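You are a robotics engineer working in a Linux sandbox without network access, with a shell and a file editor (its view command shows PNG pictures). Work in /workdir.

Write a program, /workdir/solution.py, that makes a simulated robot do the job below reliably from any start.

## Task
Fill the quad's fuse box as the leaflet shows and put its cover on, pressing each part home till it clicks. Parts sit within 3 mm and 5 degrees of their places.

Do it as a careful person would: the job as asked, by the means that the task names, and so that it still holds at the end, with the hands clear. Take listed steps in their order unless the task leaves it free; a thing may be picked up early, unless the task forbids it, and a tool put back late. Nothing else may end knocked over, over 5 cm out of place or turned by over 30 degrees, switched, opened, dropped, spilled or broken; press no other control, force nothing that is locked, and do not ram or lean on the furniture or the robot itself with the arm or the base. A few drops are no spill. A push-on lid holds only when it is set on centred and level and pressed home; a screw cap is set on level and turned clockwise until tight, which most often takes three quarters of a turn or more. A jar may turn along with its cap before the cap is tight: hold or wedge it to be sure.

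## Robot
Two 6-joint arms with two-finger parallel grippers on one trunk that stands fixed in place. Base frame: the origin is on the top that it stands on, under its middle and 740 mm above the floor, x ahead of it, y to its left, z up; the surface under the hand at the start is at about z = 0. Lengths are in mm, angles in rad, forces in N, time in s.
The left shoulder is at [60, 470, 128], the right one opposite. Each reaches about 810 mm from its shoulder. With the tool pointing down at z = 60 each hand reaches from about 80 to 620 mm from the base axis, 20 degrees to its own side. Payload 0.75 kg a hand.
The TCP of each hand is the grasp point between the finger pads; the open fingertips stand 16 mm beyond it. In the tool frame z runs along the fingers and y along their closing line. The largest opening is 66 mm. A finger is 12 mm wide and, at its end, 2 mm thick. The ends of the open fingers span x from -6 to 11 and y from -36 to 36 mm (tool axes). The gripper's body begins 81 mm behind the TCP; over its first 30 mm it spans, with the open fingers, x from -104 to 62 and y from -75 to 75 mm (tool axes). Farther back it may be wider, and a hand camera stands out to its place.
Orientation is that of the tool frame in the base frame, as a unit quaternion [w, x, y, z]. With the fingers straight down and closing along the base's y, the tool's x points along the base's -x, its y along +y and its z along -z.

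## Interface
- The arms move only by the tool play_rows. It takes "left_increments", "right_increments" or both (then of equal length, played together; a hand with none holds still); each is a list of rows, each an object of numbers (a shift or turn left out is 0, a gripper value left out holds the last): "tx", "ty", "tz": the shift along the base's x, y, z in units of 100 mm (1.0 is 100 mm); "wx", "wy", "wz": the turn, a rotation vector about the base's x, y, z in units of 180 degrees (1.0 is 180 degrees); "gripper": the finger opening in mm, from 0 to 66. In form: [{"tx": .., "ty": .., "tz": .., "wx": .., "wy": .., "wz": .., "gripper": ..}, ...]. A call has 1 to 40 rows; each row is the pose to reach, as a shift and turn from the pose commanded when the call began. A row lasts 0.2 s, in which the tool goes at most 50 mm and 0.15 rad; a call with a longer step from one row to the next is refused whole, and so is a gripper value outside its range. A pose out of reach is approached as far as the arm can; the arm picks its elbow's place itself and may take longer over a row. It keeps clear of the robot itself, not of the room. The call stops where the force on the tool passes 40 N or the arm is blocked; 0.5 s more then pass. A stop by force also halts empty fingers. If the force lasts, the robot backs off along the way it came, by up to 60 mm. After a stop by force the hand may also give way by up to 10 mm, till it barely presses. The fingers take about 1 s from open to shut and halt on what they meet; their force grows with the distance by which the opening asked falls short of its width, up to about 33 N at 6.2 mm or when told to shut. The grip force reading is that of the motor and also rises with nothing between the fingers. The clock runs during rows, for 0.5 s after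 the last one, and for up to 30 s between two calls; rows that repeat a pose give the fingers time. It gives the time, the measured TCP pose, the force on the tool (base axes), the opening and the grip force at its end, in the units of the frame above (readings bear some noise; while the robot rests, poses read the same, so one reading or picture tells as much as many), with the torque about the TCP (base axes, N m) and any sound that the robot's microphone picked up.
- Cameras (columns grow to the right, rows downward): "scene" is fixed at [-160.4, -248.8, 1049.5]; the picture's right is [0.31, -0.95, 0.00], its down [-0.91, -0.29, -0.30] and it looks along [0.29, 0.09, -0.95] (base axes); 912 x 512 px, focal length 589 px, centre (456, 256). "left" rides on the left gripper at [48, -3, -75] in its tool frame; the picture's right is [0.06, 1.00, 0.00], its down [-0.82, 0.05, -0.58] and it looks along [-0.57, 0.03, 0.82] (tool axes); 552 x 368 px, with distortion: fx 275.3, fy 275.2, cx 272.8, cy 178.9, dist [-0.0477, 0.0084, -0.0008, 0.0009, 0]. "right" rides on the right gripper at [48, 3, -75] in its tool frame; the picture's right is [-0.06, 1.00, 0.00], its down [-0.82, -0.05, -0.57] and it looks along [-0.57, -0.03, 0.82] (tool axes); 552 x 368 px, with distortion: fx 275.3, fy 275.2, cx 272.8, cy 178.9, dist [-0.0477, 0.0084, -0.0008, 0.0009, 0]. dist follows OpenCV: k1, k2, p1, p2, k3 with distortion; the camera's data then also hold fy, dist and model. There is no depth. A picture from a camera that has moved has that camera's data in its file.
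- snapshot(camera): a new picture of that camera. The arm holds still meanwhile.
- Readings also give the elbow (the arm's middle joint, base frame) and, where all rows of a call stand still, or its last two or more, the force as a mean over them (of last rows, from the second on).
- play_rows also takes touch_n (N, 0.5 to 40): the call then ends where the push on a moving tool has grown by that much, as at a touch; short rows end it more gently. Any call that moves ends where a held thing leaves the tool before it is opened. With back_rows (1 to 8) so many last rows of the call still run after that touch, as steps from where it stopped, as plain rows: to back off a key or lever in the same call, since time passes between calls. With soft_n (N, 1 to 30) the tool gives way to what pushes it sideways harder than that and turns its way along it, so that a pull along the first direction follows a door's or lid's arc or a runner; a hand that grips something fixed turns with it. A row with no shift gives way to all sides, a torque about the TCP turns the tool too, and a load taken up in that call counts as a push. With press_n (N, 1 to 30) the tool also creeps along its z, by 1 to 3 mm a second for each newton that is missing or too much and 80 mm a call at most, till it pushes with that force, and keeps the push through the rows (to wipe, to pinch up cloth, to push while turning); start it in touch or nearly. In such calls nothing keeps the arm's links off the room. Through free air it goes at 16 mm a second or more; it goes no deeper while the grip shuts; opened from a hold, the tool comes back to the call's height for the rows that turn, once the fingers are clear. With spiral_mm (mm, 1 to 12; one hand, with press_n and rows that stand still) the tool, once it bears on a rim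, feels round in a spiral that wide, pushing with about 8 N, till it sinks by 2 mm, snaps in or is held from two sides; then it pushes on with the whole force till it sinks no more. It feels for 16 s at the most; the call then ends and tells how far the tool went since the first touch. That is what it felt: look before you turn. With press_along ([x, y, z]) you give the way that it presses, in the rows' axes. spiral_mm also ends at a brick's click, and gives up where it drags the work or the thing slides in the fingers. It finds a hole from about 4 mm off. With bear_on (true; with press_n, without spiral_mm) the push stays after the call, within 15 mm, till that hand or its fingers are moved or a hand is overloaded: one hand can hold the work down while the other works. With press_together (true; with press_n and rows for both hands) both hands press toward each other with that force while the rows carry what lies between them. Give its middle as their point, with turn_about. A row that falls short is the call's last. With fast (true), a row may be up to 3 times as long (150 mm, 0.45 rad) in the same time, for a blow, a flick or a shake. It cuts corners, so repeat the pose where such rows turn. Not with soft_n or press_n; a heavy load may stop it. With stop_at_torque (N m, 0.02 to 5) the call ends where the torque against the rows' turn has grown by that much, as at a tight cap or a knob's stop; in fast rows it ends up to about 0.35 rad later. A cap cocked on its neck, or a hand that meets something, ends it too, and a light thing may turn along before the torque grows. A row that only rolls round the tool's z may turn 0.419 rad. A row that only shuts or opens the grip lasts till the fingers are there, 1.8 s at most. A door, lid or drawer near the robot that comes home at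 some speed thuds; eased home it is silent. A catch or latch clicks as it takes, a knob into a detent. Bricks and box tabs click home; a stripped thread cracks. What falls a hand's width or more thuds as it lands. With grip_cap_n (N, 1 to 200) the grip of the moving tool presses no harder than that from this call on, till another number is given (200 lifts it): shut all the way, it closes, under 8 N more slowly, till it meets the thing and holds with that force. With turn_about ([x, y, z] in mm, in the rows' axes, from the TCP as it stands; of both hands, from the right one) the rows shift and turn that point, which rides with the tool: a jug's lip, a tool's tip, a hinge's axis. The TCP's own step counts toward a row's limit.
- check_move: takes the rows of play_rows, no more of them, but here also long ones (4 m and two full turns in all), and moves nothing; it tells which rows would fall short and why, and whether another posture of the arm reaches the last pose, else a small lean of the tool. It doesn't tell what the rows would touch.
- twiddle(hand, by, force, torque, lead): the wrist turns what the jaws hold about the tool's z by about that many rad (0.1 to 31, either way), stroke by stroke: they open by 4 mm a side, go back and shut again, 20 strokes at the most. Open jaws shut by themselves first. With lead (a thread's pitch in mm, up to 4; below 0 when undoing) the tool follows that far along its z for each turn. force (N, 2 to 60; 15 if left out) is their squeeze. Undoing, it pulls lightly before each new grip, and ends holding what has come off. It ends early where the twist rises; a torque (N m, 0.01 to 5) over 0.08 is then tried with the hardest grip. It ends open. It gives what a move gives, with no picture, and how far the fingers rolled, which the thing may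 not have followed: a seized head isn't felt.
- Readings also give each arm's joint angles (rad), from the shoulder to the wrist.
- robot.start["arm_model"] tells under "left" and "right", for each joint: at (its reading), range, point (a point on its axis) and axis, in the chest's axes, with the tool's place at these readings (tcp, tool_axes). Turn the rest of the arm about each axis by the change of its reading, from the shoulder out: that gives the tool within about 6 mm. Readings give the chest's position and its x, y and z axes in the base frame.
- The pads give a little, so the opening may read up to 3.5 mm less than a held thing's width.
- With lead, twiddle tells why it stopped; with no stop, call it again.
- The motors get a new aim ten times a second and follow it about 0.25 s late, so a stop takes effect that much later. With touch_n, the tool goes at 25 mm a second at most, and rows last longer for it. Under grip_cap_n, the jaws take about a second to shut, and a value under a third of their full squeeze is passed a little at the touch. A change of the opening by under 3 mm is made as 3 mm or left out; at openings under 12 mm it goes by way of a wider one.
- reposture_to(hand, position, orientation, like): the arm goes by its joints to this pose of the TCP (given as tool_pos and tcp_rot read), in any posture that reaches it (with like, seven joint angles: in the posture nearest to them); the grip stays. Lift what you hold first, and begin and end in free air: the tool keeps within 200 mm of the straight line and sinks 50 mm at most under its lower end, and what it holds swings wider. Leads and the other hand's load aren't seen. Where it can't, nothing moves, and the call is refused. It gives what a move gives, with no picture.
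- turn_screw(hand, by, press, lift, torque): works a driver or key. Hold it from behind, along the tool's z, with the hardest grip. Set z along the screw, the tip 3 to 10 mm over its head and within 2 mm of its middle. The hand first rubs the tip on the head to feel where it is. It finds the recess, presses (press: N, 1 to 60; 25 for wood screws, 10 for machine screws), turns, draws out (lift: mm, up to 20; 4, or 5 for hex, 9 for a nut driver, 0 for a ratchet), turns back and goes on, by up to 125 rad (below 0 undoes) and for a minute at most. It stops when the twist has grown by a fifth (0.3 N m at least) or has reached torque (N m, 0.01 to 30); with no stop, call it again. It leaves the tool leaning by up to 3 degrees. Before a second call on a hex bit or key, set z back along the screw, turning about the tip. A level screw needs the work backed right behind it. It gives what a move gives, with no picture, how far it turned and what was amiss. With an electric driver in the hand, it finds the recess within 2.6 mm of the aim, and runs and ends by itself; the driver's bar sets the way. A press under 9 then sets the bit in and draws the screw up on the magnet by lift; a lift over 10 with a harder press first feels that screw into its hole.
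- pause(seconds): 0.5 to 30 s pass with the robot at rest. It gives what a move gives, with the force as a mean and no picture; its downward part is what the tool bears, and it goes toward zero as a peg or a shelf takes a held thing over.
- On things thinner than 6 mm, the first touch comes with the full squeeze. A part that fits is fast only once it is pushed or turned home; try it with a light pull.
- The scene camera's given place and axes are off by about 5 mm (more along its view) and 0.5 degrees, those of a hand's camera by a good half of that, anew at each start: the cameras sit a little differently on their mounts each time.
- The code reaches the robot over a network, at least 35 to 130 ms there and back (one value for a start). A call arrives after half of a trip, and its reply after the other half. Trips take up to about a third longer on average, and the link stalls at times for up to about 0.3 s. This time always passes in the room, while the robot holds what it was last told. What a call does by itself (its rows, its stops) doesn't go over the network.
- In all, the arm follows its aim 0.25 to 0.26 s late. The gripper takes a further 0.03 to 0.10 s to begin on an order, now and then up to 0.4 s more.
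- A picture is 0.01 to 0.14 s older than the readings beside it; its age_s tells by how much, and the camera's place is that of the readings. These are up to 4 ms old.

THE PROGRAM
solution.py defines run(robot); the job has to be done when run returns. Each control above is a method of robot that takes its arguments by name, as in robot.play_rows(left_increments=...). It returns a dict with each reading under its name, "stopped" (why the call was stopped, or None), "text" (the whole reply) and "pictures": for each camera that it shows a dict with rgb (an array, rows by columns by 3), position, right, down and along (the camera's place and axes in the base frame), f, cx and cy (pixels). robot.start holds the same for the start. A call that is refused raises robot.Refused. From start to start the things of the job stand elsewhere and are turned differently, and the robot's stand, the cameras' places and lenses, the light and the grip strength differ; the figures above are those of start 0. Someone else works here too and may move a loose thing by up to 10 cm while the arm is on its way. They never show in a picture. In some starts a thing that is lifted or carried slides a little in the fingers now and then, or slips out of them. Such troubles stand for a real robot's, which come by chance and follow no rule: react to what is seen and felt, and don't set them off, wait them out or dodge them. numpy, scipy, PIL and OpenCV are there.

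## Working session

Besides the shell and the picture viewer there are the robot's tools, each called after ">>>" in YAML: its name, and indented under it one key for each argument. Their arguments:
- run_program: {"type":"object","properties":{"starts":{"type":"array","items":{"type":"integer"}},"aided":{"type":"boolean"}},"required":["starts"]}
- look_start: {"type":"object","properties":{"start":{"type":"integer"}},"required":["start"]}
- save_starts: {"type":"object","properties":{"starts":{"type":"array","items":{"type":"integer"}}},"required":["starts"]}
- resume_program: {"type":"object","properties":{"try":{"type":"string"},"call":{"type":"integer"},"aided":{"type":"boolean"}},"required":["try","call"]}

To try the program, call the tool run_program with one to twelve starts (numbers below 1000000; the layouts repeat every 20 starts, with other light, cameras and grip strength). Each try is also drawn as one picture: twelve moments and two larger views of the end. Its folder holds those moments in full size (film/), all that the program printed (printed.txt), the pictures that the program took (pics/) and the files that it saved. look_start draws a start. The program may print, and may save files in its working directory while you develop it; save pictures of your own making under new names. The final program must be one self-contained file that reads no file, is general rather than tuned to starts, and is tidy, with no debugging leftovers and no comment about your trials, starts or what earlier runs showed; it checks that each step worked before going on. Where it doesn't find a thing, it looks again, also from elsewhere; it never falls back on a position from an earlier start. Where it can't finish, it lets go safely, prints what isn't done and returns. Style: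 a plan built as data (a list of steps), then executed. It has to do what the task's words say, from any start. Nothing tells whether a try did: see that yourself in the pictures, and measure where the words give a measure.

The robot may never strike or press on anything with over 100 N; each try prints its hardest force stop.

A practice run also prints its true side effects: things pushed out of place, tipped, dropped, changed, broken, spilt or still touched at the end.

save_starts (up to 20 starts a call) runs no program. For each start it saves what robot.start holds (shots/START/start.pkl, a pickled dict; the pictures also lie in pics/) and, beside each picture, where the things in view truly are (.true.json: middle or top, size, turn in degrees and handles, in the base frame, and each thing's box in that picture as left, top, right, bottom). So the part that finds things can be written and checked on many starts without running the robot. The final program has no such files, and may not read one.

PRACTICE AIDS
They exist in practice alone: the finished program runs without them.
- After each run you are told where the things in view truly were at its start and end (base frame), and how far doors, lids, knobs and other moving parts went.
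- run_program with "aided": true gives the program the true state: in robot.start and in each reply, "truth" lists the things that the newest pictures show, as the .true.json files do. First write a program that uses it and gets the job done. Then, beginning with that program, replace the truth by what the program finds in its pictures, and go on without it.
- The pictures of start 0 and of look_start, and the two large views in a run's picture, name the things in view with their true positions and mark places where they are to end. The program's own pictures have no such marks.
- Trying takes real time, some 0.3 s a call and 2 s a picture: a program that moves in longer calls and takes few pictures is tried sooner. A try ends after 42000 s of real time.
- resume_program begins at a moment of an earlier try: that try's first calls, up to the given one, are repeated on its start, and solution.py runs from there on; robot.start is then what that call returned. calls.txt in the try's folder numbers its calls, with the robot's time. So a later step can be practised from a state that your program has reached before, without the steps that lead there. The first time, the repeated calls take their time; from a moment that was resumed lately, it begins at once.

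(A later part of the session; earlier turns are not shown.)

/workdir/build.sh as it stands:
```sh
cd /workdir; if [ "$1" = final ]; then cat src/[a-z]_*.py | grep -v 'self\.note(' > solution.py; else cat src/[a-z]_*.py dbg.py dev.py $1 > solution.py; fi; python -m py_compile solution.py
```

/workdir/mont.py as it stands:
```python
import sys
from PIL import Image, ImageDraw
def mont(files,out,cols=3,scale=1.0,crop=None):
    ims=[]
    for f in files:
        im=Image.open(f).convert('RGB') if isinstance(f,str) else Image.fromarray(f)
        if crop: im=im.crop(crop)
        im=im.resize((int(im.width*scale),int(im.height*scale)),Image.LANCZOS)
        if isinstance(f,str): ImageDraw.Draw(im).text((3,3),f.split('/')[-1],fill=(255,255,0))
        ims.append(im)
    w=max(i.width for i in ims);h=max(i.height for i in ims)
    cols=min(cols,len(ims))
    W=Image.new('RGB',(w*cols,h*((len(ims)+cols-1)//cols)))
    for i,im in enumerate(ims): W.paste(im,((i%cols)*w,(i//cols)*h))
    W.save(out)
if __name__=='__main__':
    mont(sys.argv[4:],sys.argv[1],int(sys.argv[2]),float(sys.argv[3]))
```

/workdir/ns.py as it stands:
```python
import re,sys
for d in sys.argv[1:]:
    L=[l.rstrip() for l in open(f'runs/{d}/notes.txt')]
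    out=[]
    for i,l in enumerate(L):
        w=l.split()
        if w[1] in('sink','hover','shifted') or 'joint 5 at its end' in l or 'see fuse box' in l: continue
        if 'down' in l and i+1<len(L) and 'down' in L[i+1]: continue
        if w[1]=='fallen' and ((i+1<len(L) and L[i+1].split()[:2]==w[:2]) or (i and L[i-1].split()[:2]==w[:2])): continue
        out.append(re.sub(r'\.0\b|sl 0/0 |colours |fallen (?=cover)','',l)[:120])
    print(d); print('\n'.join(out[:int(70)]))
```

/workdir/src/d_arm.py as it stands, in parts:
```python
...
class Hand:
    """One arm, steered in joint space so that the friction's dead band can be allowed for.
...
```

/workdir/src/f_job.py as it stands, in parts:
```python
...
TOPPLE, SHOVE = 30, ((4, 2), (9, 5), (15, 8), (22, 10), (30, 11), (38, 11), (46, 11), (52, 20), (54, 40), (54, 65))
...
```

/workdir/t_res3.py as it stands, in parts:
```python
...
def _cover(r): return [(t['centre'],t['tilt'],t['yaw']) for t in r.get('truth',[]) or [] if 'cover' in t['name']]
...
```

>>> resume_program:
  try: "042_start1149"
  call: 444
  aided: true

```text
start 1149: the program ran to its end; ended at 1009 s after 161 calls; force stops 0; side effects: none; picture: runs/061_start1149/film.png
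truly, at the start (base frame, mm): yellow maxi fuse middle [128.0, 100.0, 23.0], turned -90.0 degrees; green maxi fuse middle [128.0, 220.0, 23.0], turned -90.0 degrees; orange maxi fuse middle [128.0, 60.0, 23.0], turned -90.0 degrees; red maxi fuse middle [128.0, 140.0, 23.0], turned -90.0 degrees; blue maxi fuse middle [128.0, 260.0, 23.0], turned -90.0 degrees; cube relay middle [103.0, -281.0, 26.0], turned -90.0 degrees; cube relay middle [103.0, -339.0, 26.0], turned -90.0 degrees; clear fuse cover middle [238.0, -345.0, 23.0], turned -110.0 degrees; fuse box leaflet middle [440.0, -320.0, 133.0], turned -85.0 degrees; white maxi fuse middle [128.0, 180.0, 23.0], turned -90.0 degrees; flashlight middle [438.0, 485.0, 22.0], turned -35.0 degrees
truly, at the end (base frame, mm): yellow maxi fuse middle [129.0, -47.0, 38.0], turned -90.0 degrees; green maxi fuse middle [128.0, -101.0, 38.0], turned -90.0 degrees; orange maxi fuse middle [129.0, -83.0, 39.0], turned -90.0 degrees; red maxi fuse middle [129.0, -29.0, 38.0], turned -90.0 degrees; blue maxi fuse middle [128.0, -65.0, 37.0], turned -90.0 degrees; cube relay middle [128.0, -129.0, 40.0], turned -90.0 degrees; cube relay middle [128.0, -163.0, 41.0], turned -90.0 degrees; clear fuse cover middle [128.0, -100.0, 40.0], turned -90.0 degrees; fuse box leaflet middle [440.0, -320.0, 133.0], turned -85.0 degrees; flashlight middle [438.0, 485.0, 22.0], turned -35.0 degrees; white maxi fuse middle [128.0, 180.0, 23.0], turned -90.0 degrees
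88 FAULT the cover was dropped and is nowhere to be seen
RESULT None
[([128.0, -100.0, 40.0], 0, -90.0)] 161 cpu 128
```

>>> resume_program:
  try: "038_start1150"
  call: 454
  aided: true

```text
start 1150: the program ran to its end; ended at 954 s after 117 calls; force stops 0; side effects: none; picture: runs/062_start1150/film.png
truly, at the start (base frame, mm): yellow maxi fuse middle [128.0, 100.0, 23.0], turned -90.0 degrees; green maxi fuse middle [128.0, 220.0, 23.0], turned -90.0 degrees; orange maxi fuse middle [128.0, 60.0, 23.0], turned -90.0 degrees; red maxi fuse middle [128.0, 140.0, 23.0], turned -90.0 degrees; blue maxi fuse middle [128.0, 260.0, 23.0], turned -90.0 degrees; cube relay middle [103.0, -281.0, 26.0], turned -90.0 degrees; cube relay middle [103.0, -339.0, 26.0], turned -90.0 degrees; clear fuse cover middle [187.0, -325.0, 23.0], turned -76.0 degrees; fuse box leaflet middle [375.0, -326.0, 133.0], turned -86.0 degrees; white maxi fuse middle [128.0, 180.0, 23.0], turned -90.0 degrees; flashlight middle [438.0, 485.0, 22.0], turned -35.0 degrees
truly, at the end (base frame, mm): yellow maxi fuse middle [128.0, -47.0, 38.0], turned -90.0 degrees; green maxi fuse middle [129.0, -101.0, 38.0], turned -90.0 degrees; orange maxi fuse middle [128.0, -83.0, 38.0], turned -90.0 degrees; red maxi fuse middle [129.0, -29.0, 38.0], turned -90.0 degrees; blue maxi fuse middle [129.0, -65.0, 38.0], turned -90.0 degrees; cube relay middle [128.0, -129.0, 40.0], turned -90.0 degrees; cube relay middle [128.0, -163.0, 40.0], turned -89.0 degrees; clear fuse cover middle [128.0, -100.0, 40.0], turned -90.0 degrees; fuse box leaflet middle [375.0, -326.0, 133.0], turned -86.0 degrees; flashlight middle [438.0, 485.0, 22.0], turned -35.0 degrees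; white maxi fuse middle [128.0, 180.0, 23.0], turned -90.0 degrees
RESULT None
[([128.0, -100.0, 40.0], 0, -90.0)] 117 cpu 66
```

>>> resume_program:
  try: "043_start1151"
  call: 450
  aided: true

```text
start 1151: the program ran to its end; ended at 1114 s after 224 calls; force stops 0; side effects: none; picture: runs/063_start1151/film.png
truly, at the start (base frame, mm): yellow maxi fuse middle [278.0, 50.0, 23.0], turned -90.0 degrees; green maxi fuse middle [278.0, 170.0, 23.0], turned -90.0 degrees; orange maxi fuse middle [278.0, 10.0, 23.0], turned -90.0 degrees; red maxi fuse middle [278.0, 90.0, 23.0], turned -90.0 degrees; blue maxi fuse middle [278.0, 210.0, 23.0], turned -90.0 degrees; cube relay middle [253.0, -331.0, 26.0], turned -90.0 degrees; cube relay middle [253.0, -389.0, 26.0], turned -90.0 degrees; clear fuse cover middle [335.0, -392.0, 23.0], turned -84.0 degrees; white maxi fuse middle [278.0, 130.0, 23.0], turned -90.0 degrees; fuse box leaflet middle [559.0, -379.0, 133.0], turned -106.0 degrees
truly, at the end (base frame, mm): yellow maxi fuse middle [277.0, -97.0, 38.0], turned -90.0 degrees; green maxi fuse middle [277.0, -151.0, 38.0], turned -90.0 degrees; orange maxi fuse middle [278.0, -133.0, 38.0], turned -90.0 degrees; red maxi fuse middle [278.0, -79.0, 38.0], turned -90.0 degrees; blue maxi fuse middle [278.0, -115.0, 38.0], turned -90.0 degrees; cube relay middle [278.0, -179.0, 40.0], turned -90.0 degrees; cube relay middle [278.0, -213.0, 40.0], turned -90.0 degrees; clear fuse cover middle [278.0, -150.0, 40.0], turned -90.0 degrees; fuse box leaflet middle [559.0, -379.0, 133.0], turned -106.0 degrees; white maxi fuse middle [278.0, 130.0, 23.0], turned -90.0 degrees
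65 FAULT the fallen cover isn't where it was seen
RESULT None
[([278.0, -150.0, 40.0], 0, -90.0)] 224 cpu 145
```

>>> resume_program:
  try: "046_start1160"
  call: 486
  aided: true

```text
start 1160: the program ran to its end; ended at 1920 s after 1029 calls; force stops 0; side effects: none; picture: runs/064_start1160/film.png
truly, at the start (base frame, mm): yellow maxi fuse middle [128.0, 100.0, 23.0], turned -90.0 degrees; green maxi fuse middle [128.0, 220.0, 23.0], turned -90.0 degrees; orange maxi fuse middle [128.0, 60.0, 23.0], turned -90.0 degrees; red maxi fuse middle [128.0, 140.0, 23.0], turned -90.0 degrees; blue maxi fuse middle [128.0, 260.0, 23.0], turned -90.0 degrees; cube relay middle [103.0, -281.0, 26.0], turned -90.0 degrees; cube relay middle [103.0, -339.0, 26.0], turned -90.0 degrees; clear fuse cover middle [194.0, -312.0, 23.0], turned -105.0 degrees; fuse box leaflet middle [396.0, -359.0, 133.0], turned -79.0 degrees; white maxi fuse middle [128.0, 180.0, 23.0], turned -90.0 degrees; flashlight middle [438.0, 485.0, 22.0], turned -35.0 degrees
truly, at the end (base frame, mm): yellow maxi fuse middle [127.0, -47.0, 38.0], turned -90.0 degrees; green maxi fuse middle [127.0, -101.0, 38.0], turned -90.0 degrees; orange maxi fuse middle [127.0, -83.0, 37.0], turned -90.0 degrees; red maxi fuse middle [127.0, -29.0, 38.0], turned -90.0 degrees; blue maxi fuse middle [127.0, -65.0, 38.0], turned -90.0 degrees; cube relay middle [128.0, -129.0, 40.0], turned -90.0 degrees; cube relay middle [128.0, -163.0, 40.0], turned -90.0 degrees; clear fuse cover middle [128.0, -100.0, 40.0], turned -90.0 degrees; fuse box leaflet middle [397.0, -360.0, 133.0], turned -79.0 degrees; flashlight middle [438.0, 485.0, 22.0], turned -35.0 degrees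; white maxi fuse middle [128.0, 180.0, 23.0], turned -90.0 degrees
80 FAULT the fingers didn't close on it
149 FAULT the fallen cover isn't where it was seen
409 FAULT it slipped out of the fingers
566 FAULT it slipped out of the fingers
597 FAULT it slipped out of the fingers
859 FAULT the cover was dropped and is nowhere to be seen
RESULT None
[([128.0, -100.0, 40.0], 0, -90.0)] 1029 cpu 437
```

```bash
cd /workdir && cp -r src src_bak064 && sed -i 's/out\[:int(70)\]/out[:int(90)]/' ns.py && python ns.py 064_start1160 | cut -c1-110; python ns.py 063_start1151 | sed -n 7,16p | cut -c1-110;  python ns.py 061_start1149 | sed -n 12,20p | cut -c1-110
```

```text
064_start1160
15 fallen 0.90 CROWN [ 230. -181. -4.] -35 0 [([227, -179, 23], 180, -123)]
22 spot [ 1. -217.] 167 0.225 107
25 see cover m 0.50 w 4 [-2.8 -0.8 -0.5 0.7 -0.7 -0. ]
28 see cover m 0.48 w 4 [-0.3 -0.8 1. 0. 0.2 0. ]
30 see cover m 0.41 w 4 [ 0.4 -1.3 0.6 -0.3 -0.6 0. ]
55 down [-1.1 0.7 -5. ] [ 3. -3. 22.]
62 fallen 0.91 WALL [ 54. -209. -8.] 2 8 [([41, -211, 25], 90, -86)]
69 spot [ 1. -217.] 167 0.225 107
72 see cover m 0.35 w 4 [-3.3 0.5 0.4 -0.1 0. -0.1]
75 see cover m 0.26 w 4 [ 0.2 -2.4 1.3 0.8 0. 0.9]
77 see cover m 0.23 w 4 [-2.4 3.3 1.3 0.8 0. -0.9]
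80 fault the fingers didn't close on it
98 fallen 0.83 WALL [ 55. -206. -16.] 2 7 [([43, -211, 25], 90, -86)]
143 spot [ -14. -232.] 163 0.971 107
146 see cover m 0.30 w 4 [-2.1 -2.2 2.9 0.7 -0. -0.1]
149 see cover m -0.39 w 4 [ 0.6 -1.1 2.1 0.3 -0. -0.4]
149 see cover m -0.39 w 18 [ 0.8 -5.3 2.7 3.8 -0.1 -0.9]
149 fault the cover isn't where it was seen
167 fallen 0.92 WALL [ -30. -172. -12.] 0 4 [([-30, -175, 25], 90, -87)]
217 spot [ 1. -247.] 165 1.175 107
220 see cover m 0.34 w 4 [-2.4 0.3 2.2 -0.9 -0. 0.1]
223 see cover m 0.28 w 4 [ 0.3 -6.3 3.3 0.2 -0. 0.5]
225 see cover m 0.20 w 4 [ 0.4 -1.3 1.1 0.7 -0. -0.1]
247 down [-1.7 0.1 -4.9] [-0. -4. 13.]
254 fallen 0.90 WALL [ 2. -233. -17.] 1 7 [([3, -242, 25], 90, -86)]
304 spot [ 1. -247.] 165 1.175 107
307 see cover m 0.35 w 4 [-1. -7.1 7.4 -2.6 -0. 0.8]
310 see cover m 0.27 w 4 [-0.6 1.7 -1.4 0.6 -0. -0.7]
312 see cover m 0.24 w 4 [-0.3 -0.9 0.8 -1.3 0. 0.2]
338 down [-1.6 0.6 -9.7] [-3. -2. 10.]
345 fallen 0.92 WALL [ 22. -241. -11.] 0 5 [([20, -247, 25], 90, -87)]
395 spot [ 1. -247.] 165 1.178 107
398 see cover m 0.35 w 4 [-4.4 -1.6 -0.1 -2.3 -0. -0.1]
401 see cover m 0.22 w 4 [-0.4 -2.3 -0.4 2.9 -0. 0.1]
403 see cover m 0.27 w 4 [-0.1 0.3 1.5 -1.4 0.1 -0.1]
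409 fault it slipped out of the fingers
427 fallen 0.89 WALL [ 50. -246. -6.] 0 0 [([44, -246, 25], 90, -88)]
471 spot [ -14. -232.] 163 0.948 107
474 see cover m 0.39 w 4 [-4.1 0.4 0.1 -2.8 -0. -0.4]
477 see cover m 0.46 w 4 [-0.1 -1.9 2.1 0.6 0.1 0.4]
479 see cover m 0.39 w 4 [ 0.8 2.8 -5.2 1.1 -0.4 0.1]
501 down [-1.6 0. -7.5] [-1. -3. 10.]
508 fallen 0.86 WALL [ 3. -227. -10.] -1 7 [([3, -232, 25], 90, -88)]
552 spot [ -14. -232.] 163 0.948 107
555 see cover m 0.33 w 4 [-3.6 -1.4 -1.5 -0.6 -0. 0.1]
558 see cover m 0.27 w 4 [-0.2 0.2 0.2 1. 0. -0.3]
560 see cover m 0.22 w 4 [ 0.1 0.1 -0.1 0.1 -0. 0.5]
566 fault it slipped out of the fingers
584 fallen 0.91 WALL [ -84. -228. -5.] 180 1 [([-89, -229, 25], 90, -88)]
585 spot [261. -7.] 23 0.031 54
588 see cover m 0.46 w 4 [ 2.6 0.4 -3.5 -0. 0.5 0.1]
591 see cover m 0.33 w 4 [ 1.2 7.4 0.4 2.6 0.4 -0.1]
593 see cover m 0.16 w 4 [-0.7 4.2 -1.4 -3.6 0. 0.9]
597 fault it slipped out of the fingers
615 fallen 0.91 CROWN [ 3. -204. -4.] 3 1 [([-2, -203, 23], 180, -85)]
661 spot [ 1. -217.] 167 1.042 107
664 see cover m 0.50 w 4 [-4.6 -0.5 -0.5 0.8 1. -0. ]
667 see cover m 0.37 w 4 [ 1.3 -0.6 0.6 -0.1 -2.2 -0. ]
669 see cover m 0.38 w 4 [-0.9 1.2 0.4 0. 1. 0. ]
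691 down [-0.9 0.1 -5.4] [ 1. -2. 17.]
698 fallen 0.90 CROWN [ 14. -215. -4.] -2 1 []
744 spot [ 1. -217.] 167 1.042 107
747 see cover m 0.49 w 4 [-5. -1.2 -0.2 0.4 0.3 -0. ]
750 see cover m 0.46 w 4 [-0.3 -0.8 0.5 0.1 0.1 0. ]
752 see cover m 0.36 w 4 [-0.4 2. 0.2 -0.6 0.1 -0.1]
771 down [-0.9 0.7 0.6] [-2. 2. 12.]
778 fallen 0.94 WALL [ 40. -217. -9.] -1 1 [([34, -216, 25], 90, -89)]
824 spot [ 1. -217.] 167 1.042 107
827 see cover m 0.45 w 4 [-3.3 1.3 0.4 0.3 0.6 0.1]
830 see cover m 0.45 w 4 [ 0.3 2.7 0.2 -1.6 0.4 0.2]
833 see cover m 0.41 w 4 [-1.2 0.7 -2.1 3.5 -0.4 -0.8]
852 down [ 0.5 0.4 -4.5] [0. 0. 1.]
859 fallen 0.27 RIM [ 119. -164. 55.] -1 14 [([7, -218, 25], 90, -87)]
859 fault the cover was dropped and is nowhere to be seen
877 fallen 0.30 RIM [ 125. -123. 34.] -3 12 [([7, -218, 25], 90, -87)]
881 fallen 0.94 WALL [ 9. -219. -6.] 0 4 [([7, -218, 25], 90, -87)]
931 spot [ -14. -247.] 162 1.303 107
934 see cover m 0.36 w 4 [-2.8 -0.4 -1.1 -0.5 -0. 0.2]
937 see cover m 0.24 w 4 [-0.1 1.2 -1.9 1.2 -0. -0.5]
939 see cover m 0.26 w 4 [ 0.1 -0.1 -1.3 -0.2 -0. 0.3]
962 down [-2.5 0.1 -9.2] [-3. -1. 11.]
969 fallen 0.74 RIM [ 30. -244. -6.] 0 1 [([23, -244, 23], 0, -88)]
973 see cover m 0.32 w 4 [-4.5 -1.9 1. -0.4 0.2 0. ]
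976 see cover m 0.36 w 4 [-0.4 -0.3 0.8 0.1 -0.2 0. ]
978 see cover m 0.36 w 4 [-0.3 -0. -0.1 0. 0. 0. ]
987 feel cover s 0.90 [-0.1 -1.3 -0.5 -0.2 0.1 0.1] 49.1
987 lifted [-107.5 -146.6] h 42 [ 0.3 -0.3 -0.1] [-0. -1. -3.] ([23, -242, 85], 0, -88)
991 feel cover s 1.00 [-0.1 -1.1 -0.3 -0.4 -0.1 0.1] 49.1
1022 relaxed [0.4 1.3] h 0.1 [ 0.1 -0. 0.1] [-1. -1. 4.] ([128, -100, 40], 0, -90)
51 down [-0.8 0.5 -7.2] [ 0. 1. 12.]
58 fallen 0.83 WALL [196. -42. -9.] -1 3 [([184, -42, 25], 90, -90)]
59 spot [151. -42.] -168 0.013 96
62 see cover m 0.43 w 4 [-5.2 3.3 2.3 -1.7 0.6 0.2]
65 see cover m -0.40 w 4 [ 0.5 7.3 -4.9 -0. 0.1 -0.9]
65 see cover m -0.39 w 18 [ 9.1 5.8 12.5 -1.3 0. 1.1]
65 fault the cover isn't where it was seen
83 fallen 0.81 WALL [170. 61. -10.] 0 14 [([148, 51, 25], 90, -90)]
84 spot [ 151. -252.] -157 0.023 96
87 see cover m 0.31 w 4 [-1.3 -2.1 2.7 0.7 0. -0.3]
62 see cover m 0.27 w 4 [-5.7 -0.2 11. 3.5 0.2 0. ]
81 down [-0.8 -0. -0.9] [ 1. -0. 8.]
88 fallen 0.53 RIM [ 36. -191. 10.] -1 4 [([39, -222, 23], 0, -91)]
88 fault the cover was dropped and is nowhere to be seen
106 fallen 0.67 RIM [ 42. -194. 4.] -1 5 [([39, -222, 23], 0, -91)]
110 see cover m 0.16 w 4 [-10.9 -0.6 1.4 0.8 0.9 0.6]
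113 see cover m 0.20 w 4 [-1.9 -2.9 0.4 -1. -0.2 0. ]
115 see cover m 0.16 w 4 [-0.7 -0.3 -0.7 -0.3 0.2 0.1]
121 feel cover s 0.99 [-0.1 -1.5 1. 1.1 0.1 0. ] 49.2
```

>>> resume_program:
  try: "041_start1145"
  call: 429
  aided: true

```text
start 1145: the program ran to its end; ended at 792 s after 72 calls; force stops 0; side effects: none; picture: runs/065_start1145/film.png
truly, at the start (base frame, mm): yellow maxi fuse middle [228.0, 100.0, 23.0], turned -90.0 degrees; green maxi fuse middle [228.0, 220.0, 23.0], turned -90.0 degrees; orange maxi fuse middle [228.0, 60.0, 23.0], turned -90.0 degrees; red maxi fuse middle [228.0, 140.0, 23.0], turned -90.0 degrees; blue maxi fuse middle [228.0, 260.0, 23.0], turned -90.0 degrees; cube relay middle [203.0, -281.0, 26.0], turned -90.0 degrees; cube relay middle [203.0, -339.0, 26.0], turned -90.0 degrees; clear fuse cover middle [274.0, -357.0, 23.0], turned -98.0 degrees; white maxi fuse middle [228.0, 180.0, 23.0], turned -90.0 degrees; fuse box leaflet middle [502.0, -354.0, 133.0], turned -79.0 degrees
truly, at the end (base frame, mm): yellow maxi fuse middle [228.0, -47.0, 38.0], turned -90.0 degrees; green maxi fuse middle [229.0, -101.0, 38.0], turned -90.0 degrees; orange maxi fuse middle [227.0, -83.0, 38.0], turned -90.0 degrees; red maxi fuse middle [228.0, -29.0, 38.0], turned -90.0 degrees; blue maxi fuse middle [229.0, -65.0, 38.0], turned -90.0 degrees; cube relay middle [228.0, -129.0, 40.0], turned -91.0 degrees; cube relay middle [228.0, -163.0, 40.0], turned -90.0 degrees; clear fuse cover middle [228.0, -100.0, 40.0], turned -90.0 degrees; fuse box leaflet middle [502.0, -354.0, 133.0], turned -79.0 degrees; white maxi fuse middle [228.0, 180.0, 23.0], turned -90.0 degrees; flashlight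 middle [538.0, 485.0, 22.0], turned -35.0 degrees
RESULT None
[([228.0, -100.0, 40.0], 0, -90.0)] 72 cpu 51
```

>>> resume_program:
  try: "045_start1157"
  call: 431
  aided: true

```text
start 1157: the program ran to its end; ended at 1075 s after 200 calls; force stops 0; side effects: none; picture: runs/066_start1157/film.png
truly, at the start (base frame, mm): yellow maxi fuse middle [128.0, 100.0, 23.0], turned -90.0 degrees; green maxi fuse middle [128.0, 220.0, 23.0], turned -90.0 degrees; orange maxi fuse middle [128.0, 60.0, 23.0], turned -90.0 degrees; red maxi fuse middle [128.0, 140.0, 23.0], turned -90.0 degrees; blue maxi fuse middle [128.0, 260.0, 23.0], turned -90.0 degrees; cube relay middle [103.0, -281.0, 26.0], turned -90.0 degrees; cube relay middle [103.0, -339.0, 26.0], turned -90.0 degrees; clear fuse cover middle [210.0, -322.0, 23.0], turned -101.0 degrees; fuse box leaflet middle [396.0, -373.0, 133.0], turned -94.0 degrees; white maxi fuse middle [128.0, 180.0, 23.0], turned -90.0 degrees; flashlight middle [438.0, 485.0, 22.0], turned -35.0 degrees
truly, at the end (base frame, mm): yellow maxi fuse middle [128.0, -47.0, 39.0], turned -90.0 degrees; green maxi fuse middle [129.0, -101.0, 38.0], turned -90.0 degrees; orange maxi fuse middle [128.0, -83.0, 38.0], turned -90.0 degrees; red maxi fuse middle [129.0, -29.0, 38.0], turned -90.0 degrees; blue maxi fuse middle [129.0, -65.0, 38.0], turned -90.0 degrees; cube relay middle [128.0, -129.0, 40.0], turned -90.0 degrees; cube relay middle [128.0, -163.0, 40.0], turned -90.0 degrees; clear fuse cover middle [128.0, -100.0, 40.0], turned -90.0 degrees; fuse box leaflet middle [399.0, -374.0, 133.0], turned -95.0 degrees; flashlight middle [438.0, 485.0, 22.0], turned -35.0 degrees; white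 maxi fuse middle [128.0, 180.0, 23.0], turned -90.0 degrees
93 FAULT the cover was dropped and is nowhere to be seen
127 FAULT the cover was dropped and is nowhere to be seen
RESULT None
[([128.0, -100.0, 40.0], 0, -90.0)] 200 cpu 166
```

>>> resume_program:
  try: "047_start1166"
  call: 464
  aided: true

```text
start 1166: the program ran to its end; ended at 2139 s after 1249 calls; force stops 0; side effects: none; picture: runs/067_start1166/film.png
truly, at the start (base frame, mm): yellow maxi fuse middle [128.0, 100.0, 23.0], turned -90.0 degrees; green maxi fuse middle [128.0, 220.0, 23.0], turned -90.0 degrees; orange maxi fuse middle [128.0, 60.0, 23.0], turned -90.0 degrees; red maxi fuse middle [128.0, 140.0, 23.0], turned -90.0 degrees; blue maxi fuse middle [128.0, 260.0, 23.0], turned -90.0 degrees; cube relay middle [103.0, -281.0, 26.0], turned -90.0 degrees; cube relay middle [103.0, -339.0, 26.0], turned -90.0 degrees; clear fuse cover middle [198.0, -269.0, 23.0], turned -105.0 degrees; fuse box leaflet middle [377.0, -332.0, 133.0], turned -87.0 degrees; white maxi fuse middle [128.0, 180.0, 23.0], turned -90.0 degrees; flashlight middle [438.0, 485.0, 22.0], turned -35.0 degrees
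truly, at the end (base frame, mm): yellow maxi fuse middle [128.0, -47.0, 38.0], turned -90.0 degrees; green maxi fuse middle [128.0, -101.0, 38.0], turned -90.0 degrees; orange maxi fuse middle [128.0, -83.0, 38.0], turned -90.0 degrees; red maxi fuse middle [127.0, -29.0, 38.0], turned -90.0 degrees; blue maxi fuse middle [128.0, -65.0, 38.0], turned -90.0 degrees; cube relay middle [128.0, -129.0, 40.0], turned -90.0 degrees; cube relay middle [128.0, -163.0, 40.0], turned -88.0 degrees; clear fuse cover middle [13.0, -219.0, 23.0], turned -84.0 degrees; fuse box leaflet middle [377.0, -333.0, 133.0], turned -87.0 degrees; flashlight middle [438.0, 485.0, 22.0], turned -35.0 degrees; white maxi fuse middle [128.0, 180.0, 23.0], turned -90.0 degrees
268 FAULT the fallen cover doesn't stay on its rim
375 FAULT the cover was dropped and is nowhere to be seen
454 FAULT the fallen cover has been moved
531 FAULT the fallen cover isn't where it was seen
606 FAULT the fallen cover has been moved
648 FAULT the hand bumped into something
695 FAULT the fallen cover has been moved
800 FAULT the cover was dropped and is nowhere to be seen
1245 FAULT the fallen cover doesn't stay on its rim
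RESULT the fallen cover doesn't stay on its rim
[([13.0, -219.0, 23.0], 180, -84.0)] 1249 cpu 582
```

```bash
cd /workdir && cat t_drop2.py
```

```text
def _drop(job, part):
    rng=np.random.default_rng(int(os.getcwd().split('start')[-1])*7+3)
    job.take(part); hand=job.hand
    goal=shift(z=15)@job.over_seat(part,63)
    start,way=hand.pose,between(hand.pose,goal)
    n=9; parts=np.arange(1,n+1)/n
    rows=[row_of(between(hand.command,advanced(advanced(start,way*p**2*(3-2*p)),hand.lag))) for p in parts]
    k=int(rng.integers(1,8)); rows[k]['gripper']=34.
    hand.take(job.robot.play_rows(**{hand.side+'_increments':rows})); hand.command=hand.pose; hand.slack=np.zeros(6); hand.least_opening=0
    job.held=None
    job.withdraw()
    job.clear(); r=job.robot.snapshot(camera='scene')
    print('drop',k,[(t['centre'],t['tilt'],t['yaw']) for t in r.get('truth',[]) if 'relay' in t['name']])
_plan=plan
def plan():
    s=_plan()
    return [s[0],s[2],s[8],('drop',_drop,s[9][2]),s[9],s[-1]]
```

```bash
cd /workdir && sed -i 's/out\[:int(90)\]/out[:int(200)]/' ns.py && python ns.py 067_start1166 | grep -v "see cover" | cut -c1-100 | head -80; python ns.py 066_start1157 | grep -v "see cover" | cut -c1-100 | head -24
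```

```text
067_start1166
15 fallen 0.90 CROWN [ 226. -167. -7.] -14 5 [([236, -167, 23], 180, -99)]
31 spot [ 1. -247.] 165 0.261 107
60 down [ 0.3 0.6 -1.3] [ 3. -4. 19.]
67 fallen 0.80 CROWN [ 3. -259. -5.] 4 3 [([14, -249, 23], 180, -82)]
83 spot [ 1. -247.] 165 0.261 107
112 down [-1. 0.7 -1.9] [-0. -2. 18.]
119 fallen 0.88 CROWN [ -2. -261. -4.] 6 4 [([9, -252, 23], 180, -80)]
135 spot [ 1. -247.] 165 0.261 107
164 down [-0.4 0.5 -2.5] [ 2. -2. 21.]
171 fallen 0.72 CROWN [ -9. -257. -3.] 3 4 []
187 spot [ 1. -247.] 165 0.261 107
214 down [-1.2 0.6 -1.7] [-2. -2. 9.]
221 fallen 0.87 CROWN [ 2. -258. -5.] 7 3 []
237 spot [ 16. -232.] 170 0.261 107
265 down [-0.4 0.8 -2. ] [ 4. 1. 20.]
268 fault the cover doesn't stay on its rim
286 fallen 0.90 CROWN [ 3. -247. -7.] 2 4 []
337 spot [ 16. -217.] 170 0.786 107
368 down [-0.3 0.9 -0.4] [ 2. -0. 13.]
375 fallen 0.53 WALL [ 18. -213. -4.] 2 2 [([39, -219, 33], 115, -83)]
375 fault the cover was dropped and is nowhere to be seen
393 fallen 0.19 RIM [ 123. -149. 31.] -11 8 [([39, -219, 33], 115, -83)]
397 fallen 0.69 WALL [ 13. -217. 4.] 2 5 [([39, -219, 33], 115, -83)]
448 spot [ -14. -217.] 164 0.791 107
454 fault the cover has been moved
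472 fallen 0.78 WALL [ 29. -224. -8.] 2 8 [([39, -219, 33], 115, -83)]
523 spot [ -14. -217.] 164 0.736 107
531 fault the cover isn't where it was seen
549 fallen 0.64 WALL [ 41. -216. -26.] 3 14 [([39, -219, 33], 115, -83)]
600 spot [ -14. -217.] 164 0.786 107
606 fault the cover has been moved
624 fallen 0.18 RIM [ 130. -117. 11.] -9 7 [([39, -219, 33], 115, -83)]
628 fallen 0.17 RIM [ 121. -146. 31.] -8 10 [([39, -219, 33], 115, -83)]
632 fallen 0.22 RIM [ 137. -147. 27.] 2 17 [([39, -219, 33], 115, -83)]
636 fallen 0.33 RIM [ 113. -133. 38.] -6 19 [([39, -219, 33], 115, -83)]
640 fallen 0.63 WALL [ 39. -182. 3.] -177 22 [([39, -219, 33], 115, -83)]
641 spot [276. -37.] 27 0.031 54
648 fault the hand bumped into something
666 fallen 0.57 RIM [ 21. -207. 12.] 2 3 [([39, -217, 33], 115, -84)]
670 fallen 0.19 RIM [ 103. -150. 25.] -15 16 [([39, -217, 33], 115, -84)]
674 fallen 0.22 RIM [ 117. -153. 30.] 4 15 [([39, -217, 33], 115, -84)]
678 fallen 0.31 RIM [ 120. -174. 28.] -4 17 [([39, -217, 33], 115, -84)]
682 fallen 0.59 WALL [ 39. -171. -5.] -177 19 [([39, -217, 33], 115, -84)]
683 spot [276. -37.] 27 0.031 54
695 fault the cover has been moved
713 fallen 0.86 CROWN [ 42. -217. -7.] -4 3 [([53, -207, 23], 180, -89)]
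763 spot [ -14. -247.] 162 0.548 107
793 down [-0.4 0.7 -1.7] [ 2. -1. 19.]
800 fallen 0.18 RIM [ 113. -128. 22.] -7 3 [([-13, -252, 23], 180, -83)]
800 fault the cover was dropped and is nowhere to be seen
818 fallen 0.81 CROWN [ -21. -269. -8.] 3 4 [([-13, -252, 23], 180, -83)]
869 spot [ 16. -217.] 170 0.661 107
898 down [-0.3 0.6 -0.3] [ 2. -2. 18.]
905 fallen 0.88 CROWN [ 3. -230. -7.] 2 4 []
956 spot [ 16. -217.] 170 0.661 107
984 down [-1. 0.9 -1.4] [ 1. -0. 17.]
991 fallen 0.72 CROWN [ 6. -222. -2.] 6 4 [([17, -219, 23], 180, -80)]
1042 spot [ 16. -217.] 170 0.661 107
1071 down [-0.3 0.6 -1. ] [ 2. 1. 20.]
1078 fallen 0.73 CROWN [ -1. -221. -2.] 4 3 [([10, -221, 23], 180, -82)]
1129 spot [ 16. -217.] 170 0.658 107
1157 down [-0.6 0.3 -1.7] [ 2. -2. 18.]
1164 fallen 0.83 CROWN [ 10. -231. -6.] 2 3 []
1215 spot [ 16. -217.] 170 0.658 107
1242 down [-0.5 0.1 -1.5] [ 2. -0. 13.]
1245 fault the cover doesn't stay on its rim
066_start1157
15 fallen 0.85 WALL [ 299. -161. -4.] -11 2 [([293, -162, 25], 90, -101)]
16 spot [ 16. -232.] 170 0.137 107
49 down [-0.6 -0.4 -8.2] [0. 0. 4.]
56 fallen 0.93 WALL [ 30. -226. -3.] -2 3 [([28, -236, 25], 90, -91)]
57 spot [ 16. -232.] 170 0.137 107
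86 down [-1.3 0.5 -2.7] [-1. -2. 11.]
93 fallen 0.53 RIM [ 49. -229. 0.] -1 2 [([46, -236, 23], 0, -90)]
93 fault the cover was dropped and is nowhere to be seen
111 fallen 0.53 RIM [ 50. -229. 1.] -1 2 [([46, -236, 23], 0, -90)]
115 fallen 0.55 RIM [ 49. -229. 1.] -1 2 [([46, -236, 23], 0, -90)]
119 fallen 0.25 RIM [128. -89. 26.] 2 10 [([46, -236, 23], 0, -90)]
123 fallen 0.31 RIM [ 120. -104. 29.] 1 13 [([46, -236, 23], 0, -90)]
127 fallen 0.13 RIM [ 281. -240. -3.] -3 5 [([46, -236, 23], 0, -90)]
127 fault the cover was dropped and is nowhere to be seen
145 fallen 0.68 RIM [ 50. -230. -0.] -1 2 [([46, -236, 23], 0, -90)]
160 feel cover s 1.01 [ 0.2 -0.6 -0.1 0.1 -0.4 0.7] 49.3
160 lifted [ -87.6 -135.5] h 47 [ 0.8 -1. -0.3] [-1. 0. -4.] ([46, -236, 84], 0, -90)
164 feel cover s 0.99 [ 0.1 -1. -0.1 0.3 -0.4 0.6] 49.3
193 relaxed [-1. 0.7] h -0.4 [ 0.1 0.2 -0. ] [0. 1. 5.] ([128, -100, 40], 0, -90)
```

```bash
cd /workdir && cat t_res3.py > t_res4.py && cat >> t_res4.py <<'EOF'

_follow=Hand.follow
class Done(Exception): pass
def _follow2(self,poses,grip=None,push=(0,0,0)):
    if len(poses)==len(SHOVE) and self.least_opening==0 and abs(np.linalg.norm((poses[0]-self.pose)[:3,3])-np.hypot(*SHOVE[0]))<.01:
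        p0=self.pose
        for k,p in enumerate([None]+poses):
            if p is not None: _follow(self,[p])
            r=self.robot.snapshot(camera='right'); cv2.imwrite(f'shove{k}.jpg',r['pictures']['right']['rgb'][...,::-1])
            print(k,(self.pose-p0)[:3,3].round(1),self.opening,self.force.round(),_cover(r))
        raise Done
    return _follow(self,poses,grip,push)
Hand.follow=_follow2
_run4=run
def run(robot):
    with contextlib.suppress(Done): _run4(robot)
EOF
sh build.sh t_res4.py
```

```text
(no output)
```

>>> resume_program:
  try: "047_start1166"
  call: 464
  aided: true

```text
start 1166: the program ran to its end; ended at 831 s after 81 calls; force stops 0; side effects: none; picture: runs/068_start1166/film.png
truly, at the start (base frame, mm): yellow maxi fuse middle [128.0, 100.0, 23.0], turned -90.0 degrees; green maxi fuse middle [128.0, 220.0, 23.0], turned -90.0 degrees; orange maxi fuse middle [128.0, 60.0, 23.0], turned -90.0 degrees; red maxi fuse middle [128.0, 140.0, 23.0], turned -90.0 degrees; blue maxi fuse middle [128.0, 260.0, 23.0], turned -90.0 degrees; cube relay middle [103.0, -281.0, 26.0], turned -90.0 degrees; cube relay middle [103.0, -339.0, 26.0], turned -90.0 degrees; clear fuse cover middle [198.0, -269.0, 23.0], turned -105.0 degrees; fuse box leaflet middle [377.0, -332.0, 133.0], turned -87.0 degrees; white maxi fuse middle [128.0, 180.0, 23.0], turned -90.0 degrees; flashlight middle [438.0, 485.0, 22.0], turned -35.0 degrees
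truly, at the end (base frame, mm): yellow maxi fuse middle [128.0, -47.0, 38.0], turned -90.0 degrees; green maxi fuse middle [128.0, -101.0, 38.0], turned -90.0 degrees; orange maxi fuse middle [128.0, -83.0, 38.0], turned -90.0 degrees; red maxi fuse middle [127.0, -29.0, 38.0], turned -90.0 degrees; blue maxi fuse middle [128.0, -65.0, 38.0], turned -90.0 degrees; cube relay middle [128.0, -129.0, 40.0], turned -90.0 degrees; cube relay middle [128.0, -163.0, 40.0], turned -90.0 degrees; clear fuse cover middle [-1.0, -253.0, 23.0], turned -85.0 degrees; fuse box leaflet middle [377.0, -333.0, 133.0], turned -87.0 degrees; flashlight middle [438.0, 485.0, 22.0], turned -35.0 degrees; white maxi fuse middle [128.0, 180.0, 23.0], turned -90.0 degrees
0 [0. 0. 0.] 57.1 [ 0. -0.  2.] [([-1.0, -253.0, 23.0], 180, -85.0)]
1 [ 3.5 -1.8  0.7] 57.1 [-0. -1. -2.] [([-1.0, -253.0, 23.0], 180, -85.0)]
2 [9.  0.  3.4] 57.1 [-1. -0. -4.] [([-1.0, -253.0, 23.0], 180, -85.0)]
3 [14.4 -0.4  8. ] 57.1 [-1.  1. -3.] [([-1.0, -253.0, 23.0], 180, -85.0)]
4 [22.5  0.9 11.2] 57.1 [-1.  1. -2.] [([-1.0, -253.0, 23.0], 180, -85.0)]
5 [29.3 -0.5 11.4] 57.1 [-1. -2. -0.] [([-1.0, -253.0, 23.0], 180, -85.0)]
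6 [38.1 -0.3  9.9] 57.1 [-2. -4.  0.] [([-1.0, -253.0, 23.0], 180, -85.0)]
7 [45.9  1.  11.2] 57.1 [-2. -3. -1.] [([-1.0, -253.0, 23.0], 180, -85.0)]
8 [52.  -0.4 18.2] 57.1 [-0.  0. -2.] [([-1.0, -253.0, 23.0], 180, -85.0)]
9 [53.8  0.7 39.3] 57.1 [-1.  1. -3.] [([-1.0, -253.0, 23.0], 180, -85.0)]
10 [54.2 -0.2 65.1] 57.1 [ 0.  1. -2.] [([-1.0, -253.0, 23.0], 180, -85.0)]
```

```bash
cd /workdir && cp final_037.py solution.py && cd runs/068_start1166 && python ../../mont.py /tmp/m.png 3 0.8 shove0.jpg shove3.jpg shove6.jpg && tail -32 notes.txt | cut -c1-100
```

```text
10 SHORT an: row 3 (row 3: joint 5 at its end (1 is at the shoulder); short by 12.0 mm and 0.017 rad
11 fallen 0.61 RIM [ 223. -162. 25.] -11 8 [([236.0, -167.0, 23.0], 180, -99.0)]
11 fallen 0.27 RIM [ 116. -102. 37.] 13 23 [([236.0, -167.0, 23.0], 180, -99.0)]
11 fallen 0.66 CROWN [ 238. -125. 3.] -11 10 [([236.0, -167.0, 23.0], 180, -99.0)]
11 fallen 0.10 RIM [ 110. -160. 57.] 7 16 [([236.0, -167.0, 23.0], 180, -99.0)]
11 fallen 0.59 CROWN [ 225. -153. 2.] -11 2 [([236.0, -167.0, 23.0], 180, -99.0)]
15 fallen 0.91 CROWN [ 225. -168. -8.] -14 4 [([236.0, -167.0, 23.0], 180, -99.0)]
31 colours spot [ 1. -247.] 165 0.253 107
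34 see fallen cover m 0.50 w 4 sl 0/0 [ 3. 3.3 4.5 -0.2 -0.6 -0.7]
37 see fallen cover m 0.47 w 4 sl 0/0 [ 3.7 -1.9 0.4 -0.2 -0.3 -0.6]
39 see fallen cover m 0.48 w 4 sl 0/0 [ 2.3 0.9 0.8 -0.3 -0.3 -0.3]
46 colours down [-0.6 -0.7 20.3] [-0. -3. -0.]
47 colours down [ 0.6 0.7 19.1] [0. 0. 1.]
48 colours down [ 0.3 -0. 16.9] [1. 0. 1.]
49 colours down [-1.1 -0. 14.5] [1. 0. 1.]
50 colours down [-0.1 -0.3 12.6] [0. 0. 2.]
51 colours down [ 0.6 0.3 10.2] [0. 1. 1.]
52 colours down [ 0.1 -0.2 8.3] [1. 0. 1.]
53 colours down [-0.3 -0.2 7.4] [ 1. -0. 2.]
54 colours down [ 0.4 -0.5 3.6] [-0. -0. 1.]
55 colours down [-0.2 0.4 2.7] [1. 0. 1.]
56 colours down [-0.2 0.7 1.1] [2. 1. 4.]
57 colours down [-0.8 0.9 -0.5] [0. 2. 5.]
58 colours down [-0.3 0.4 -0.9] [-1. 1. 8.]
```

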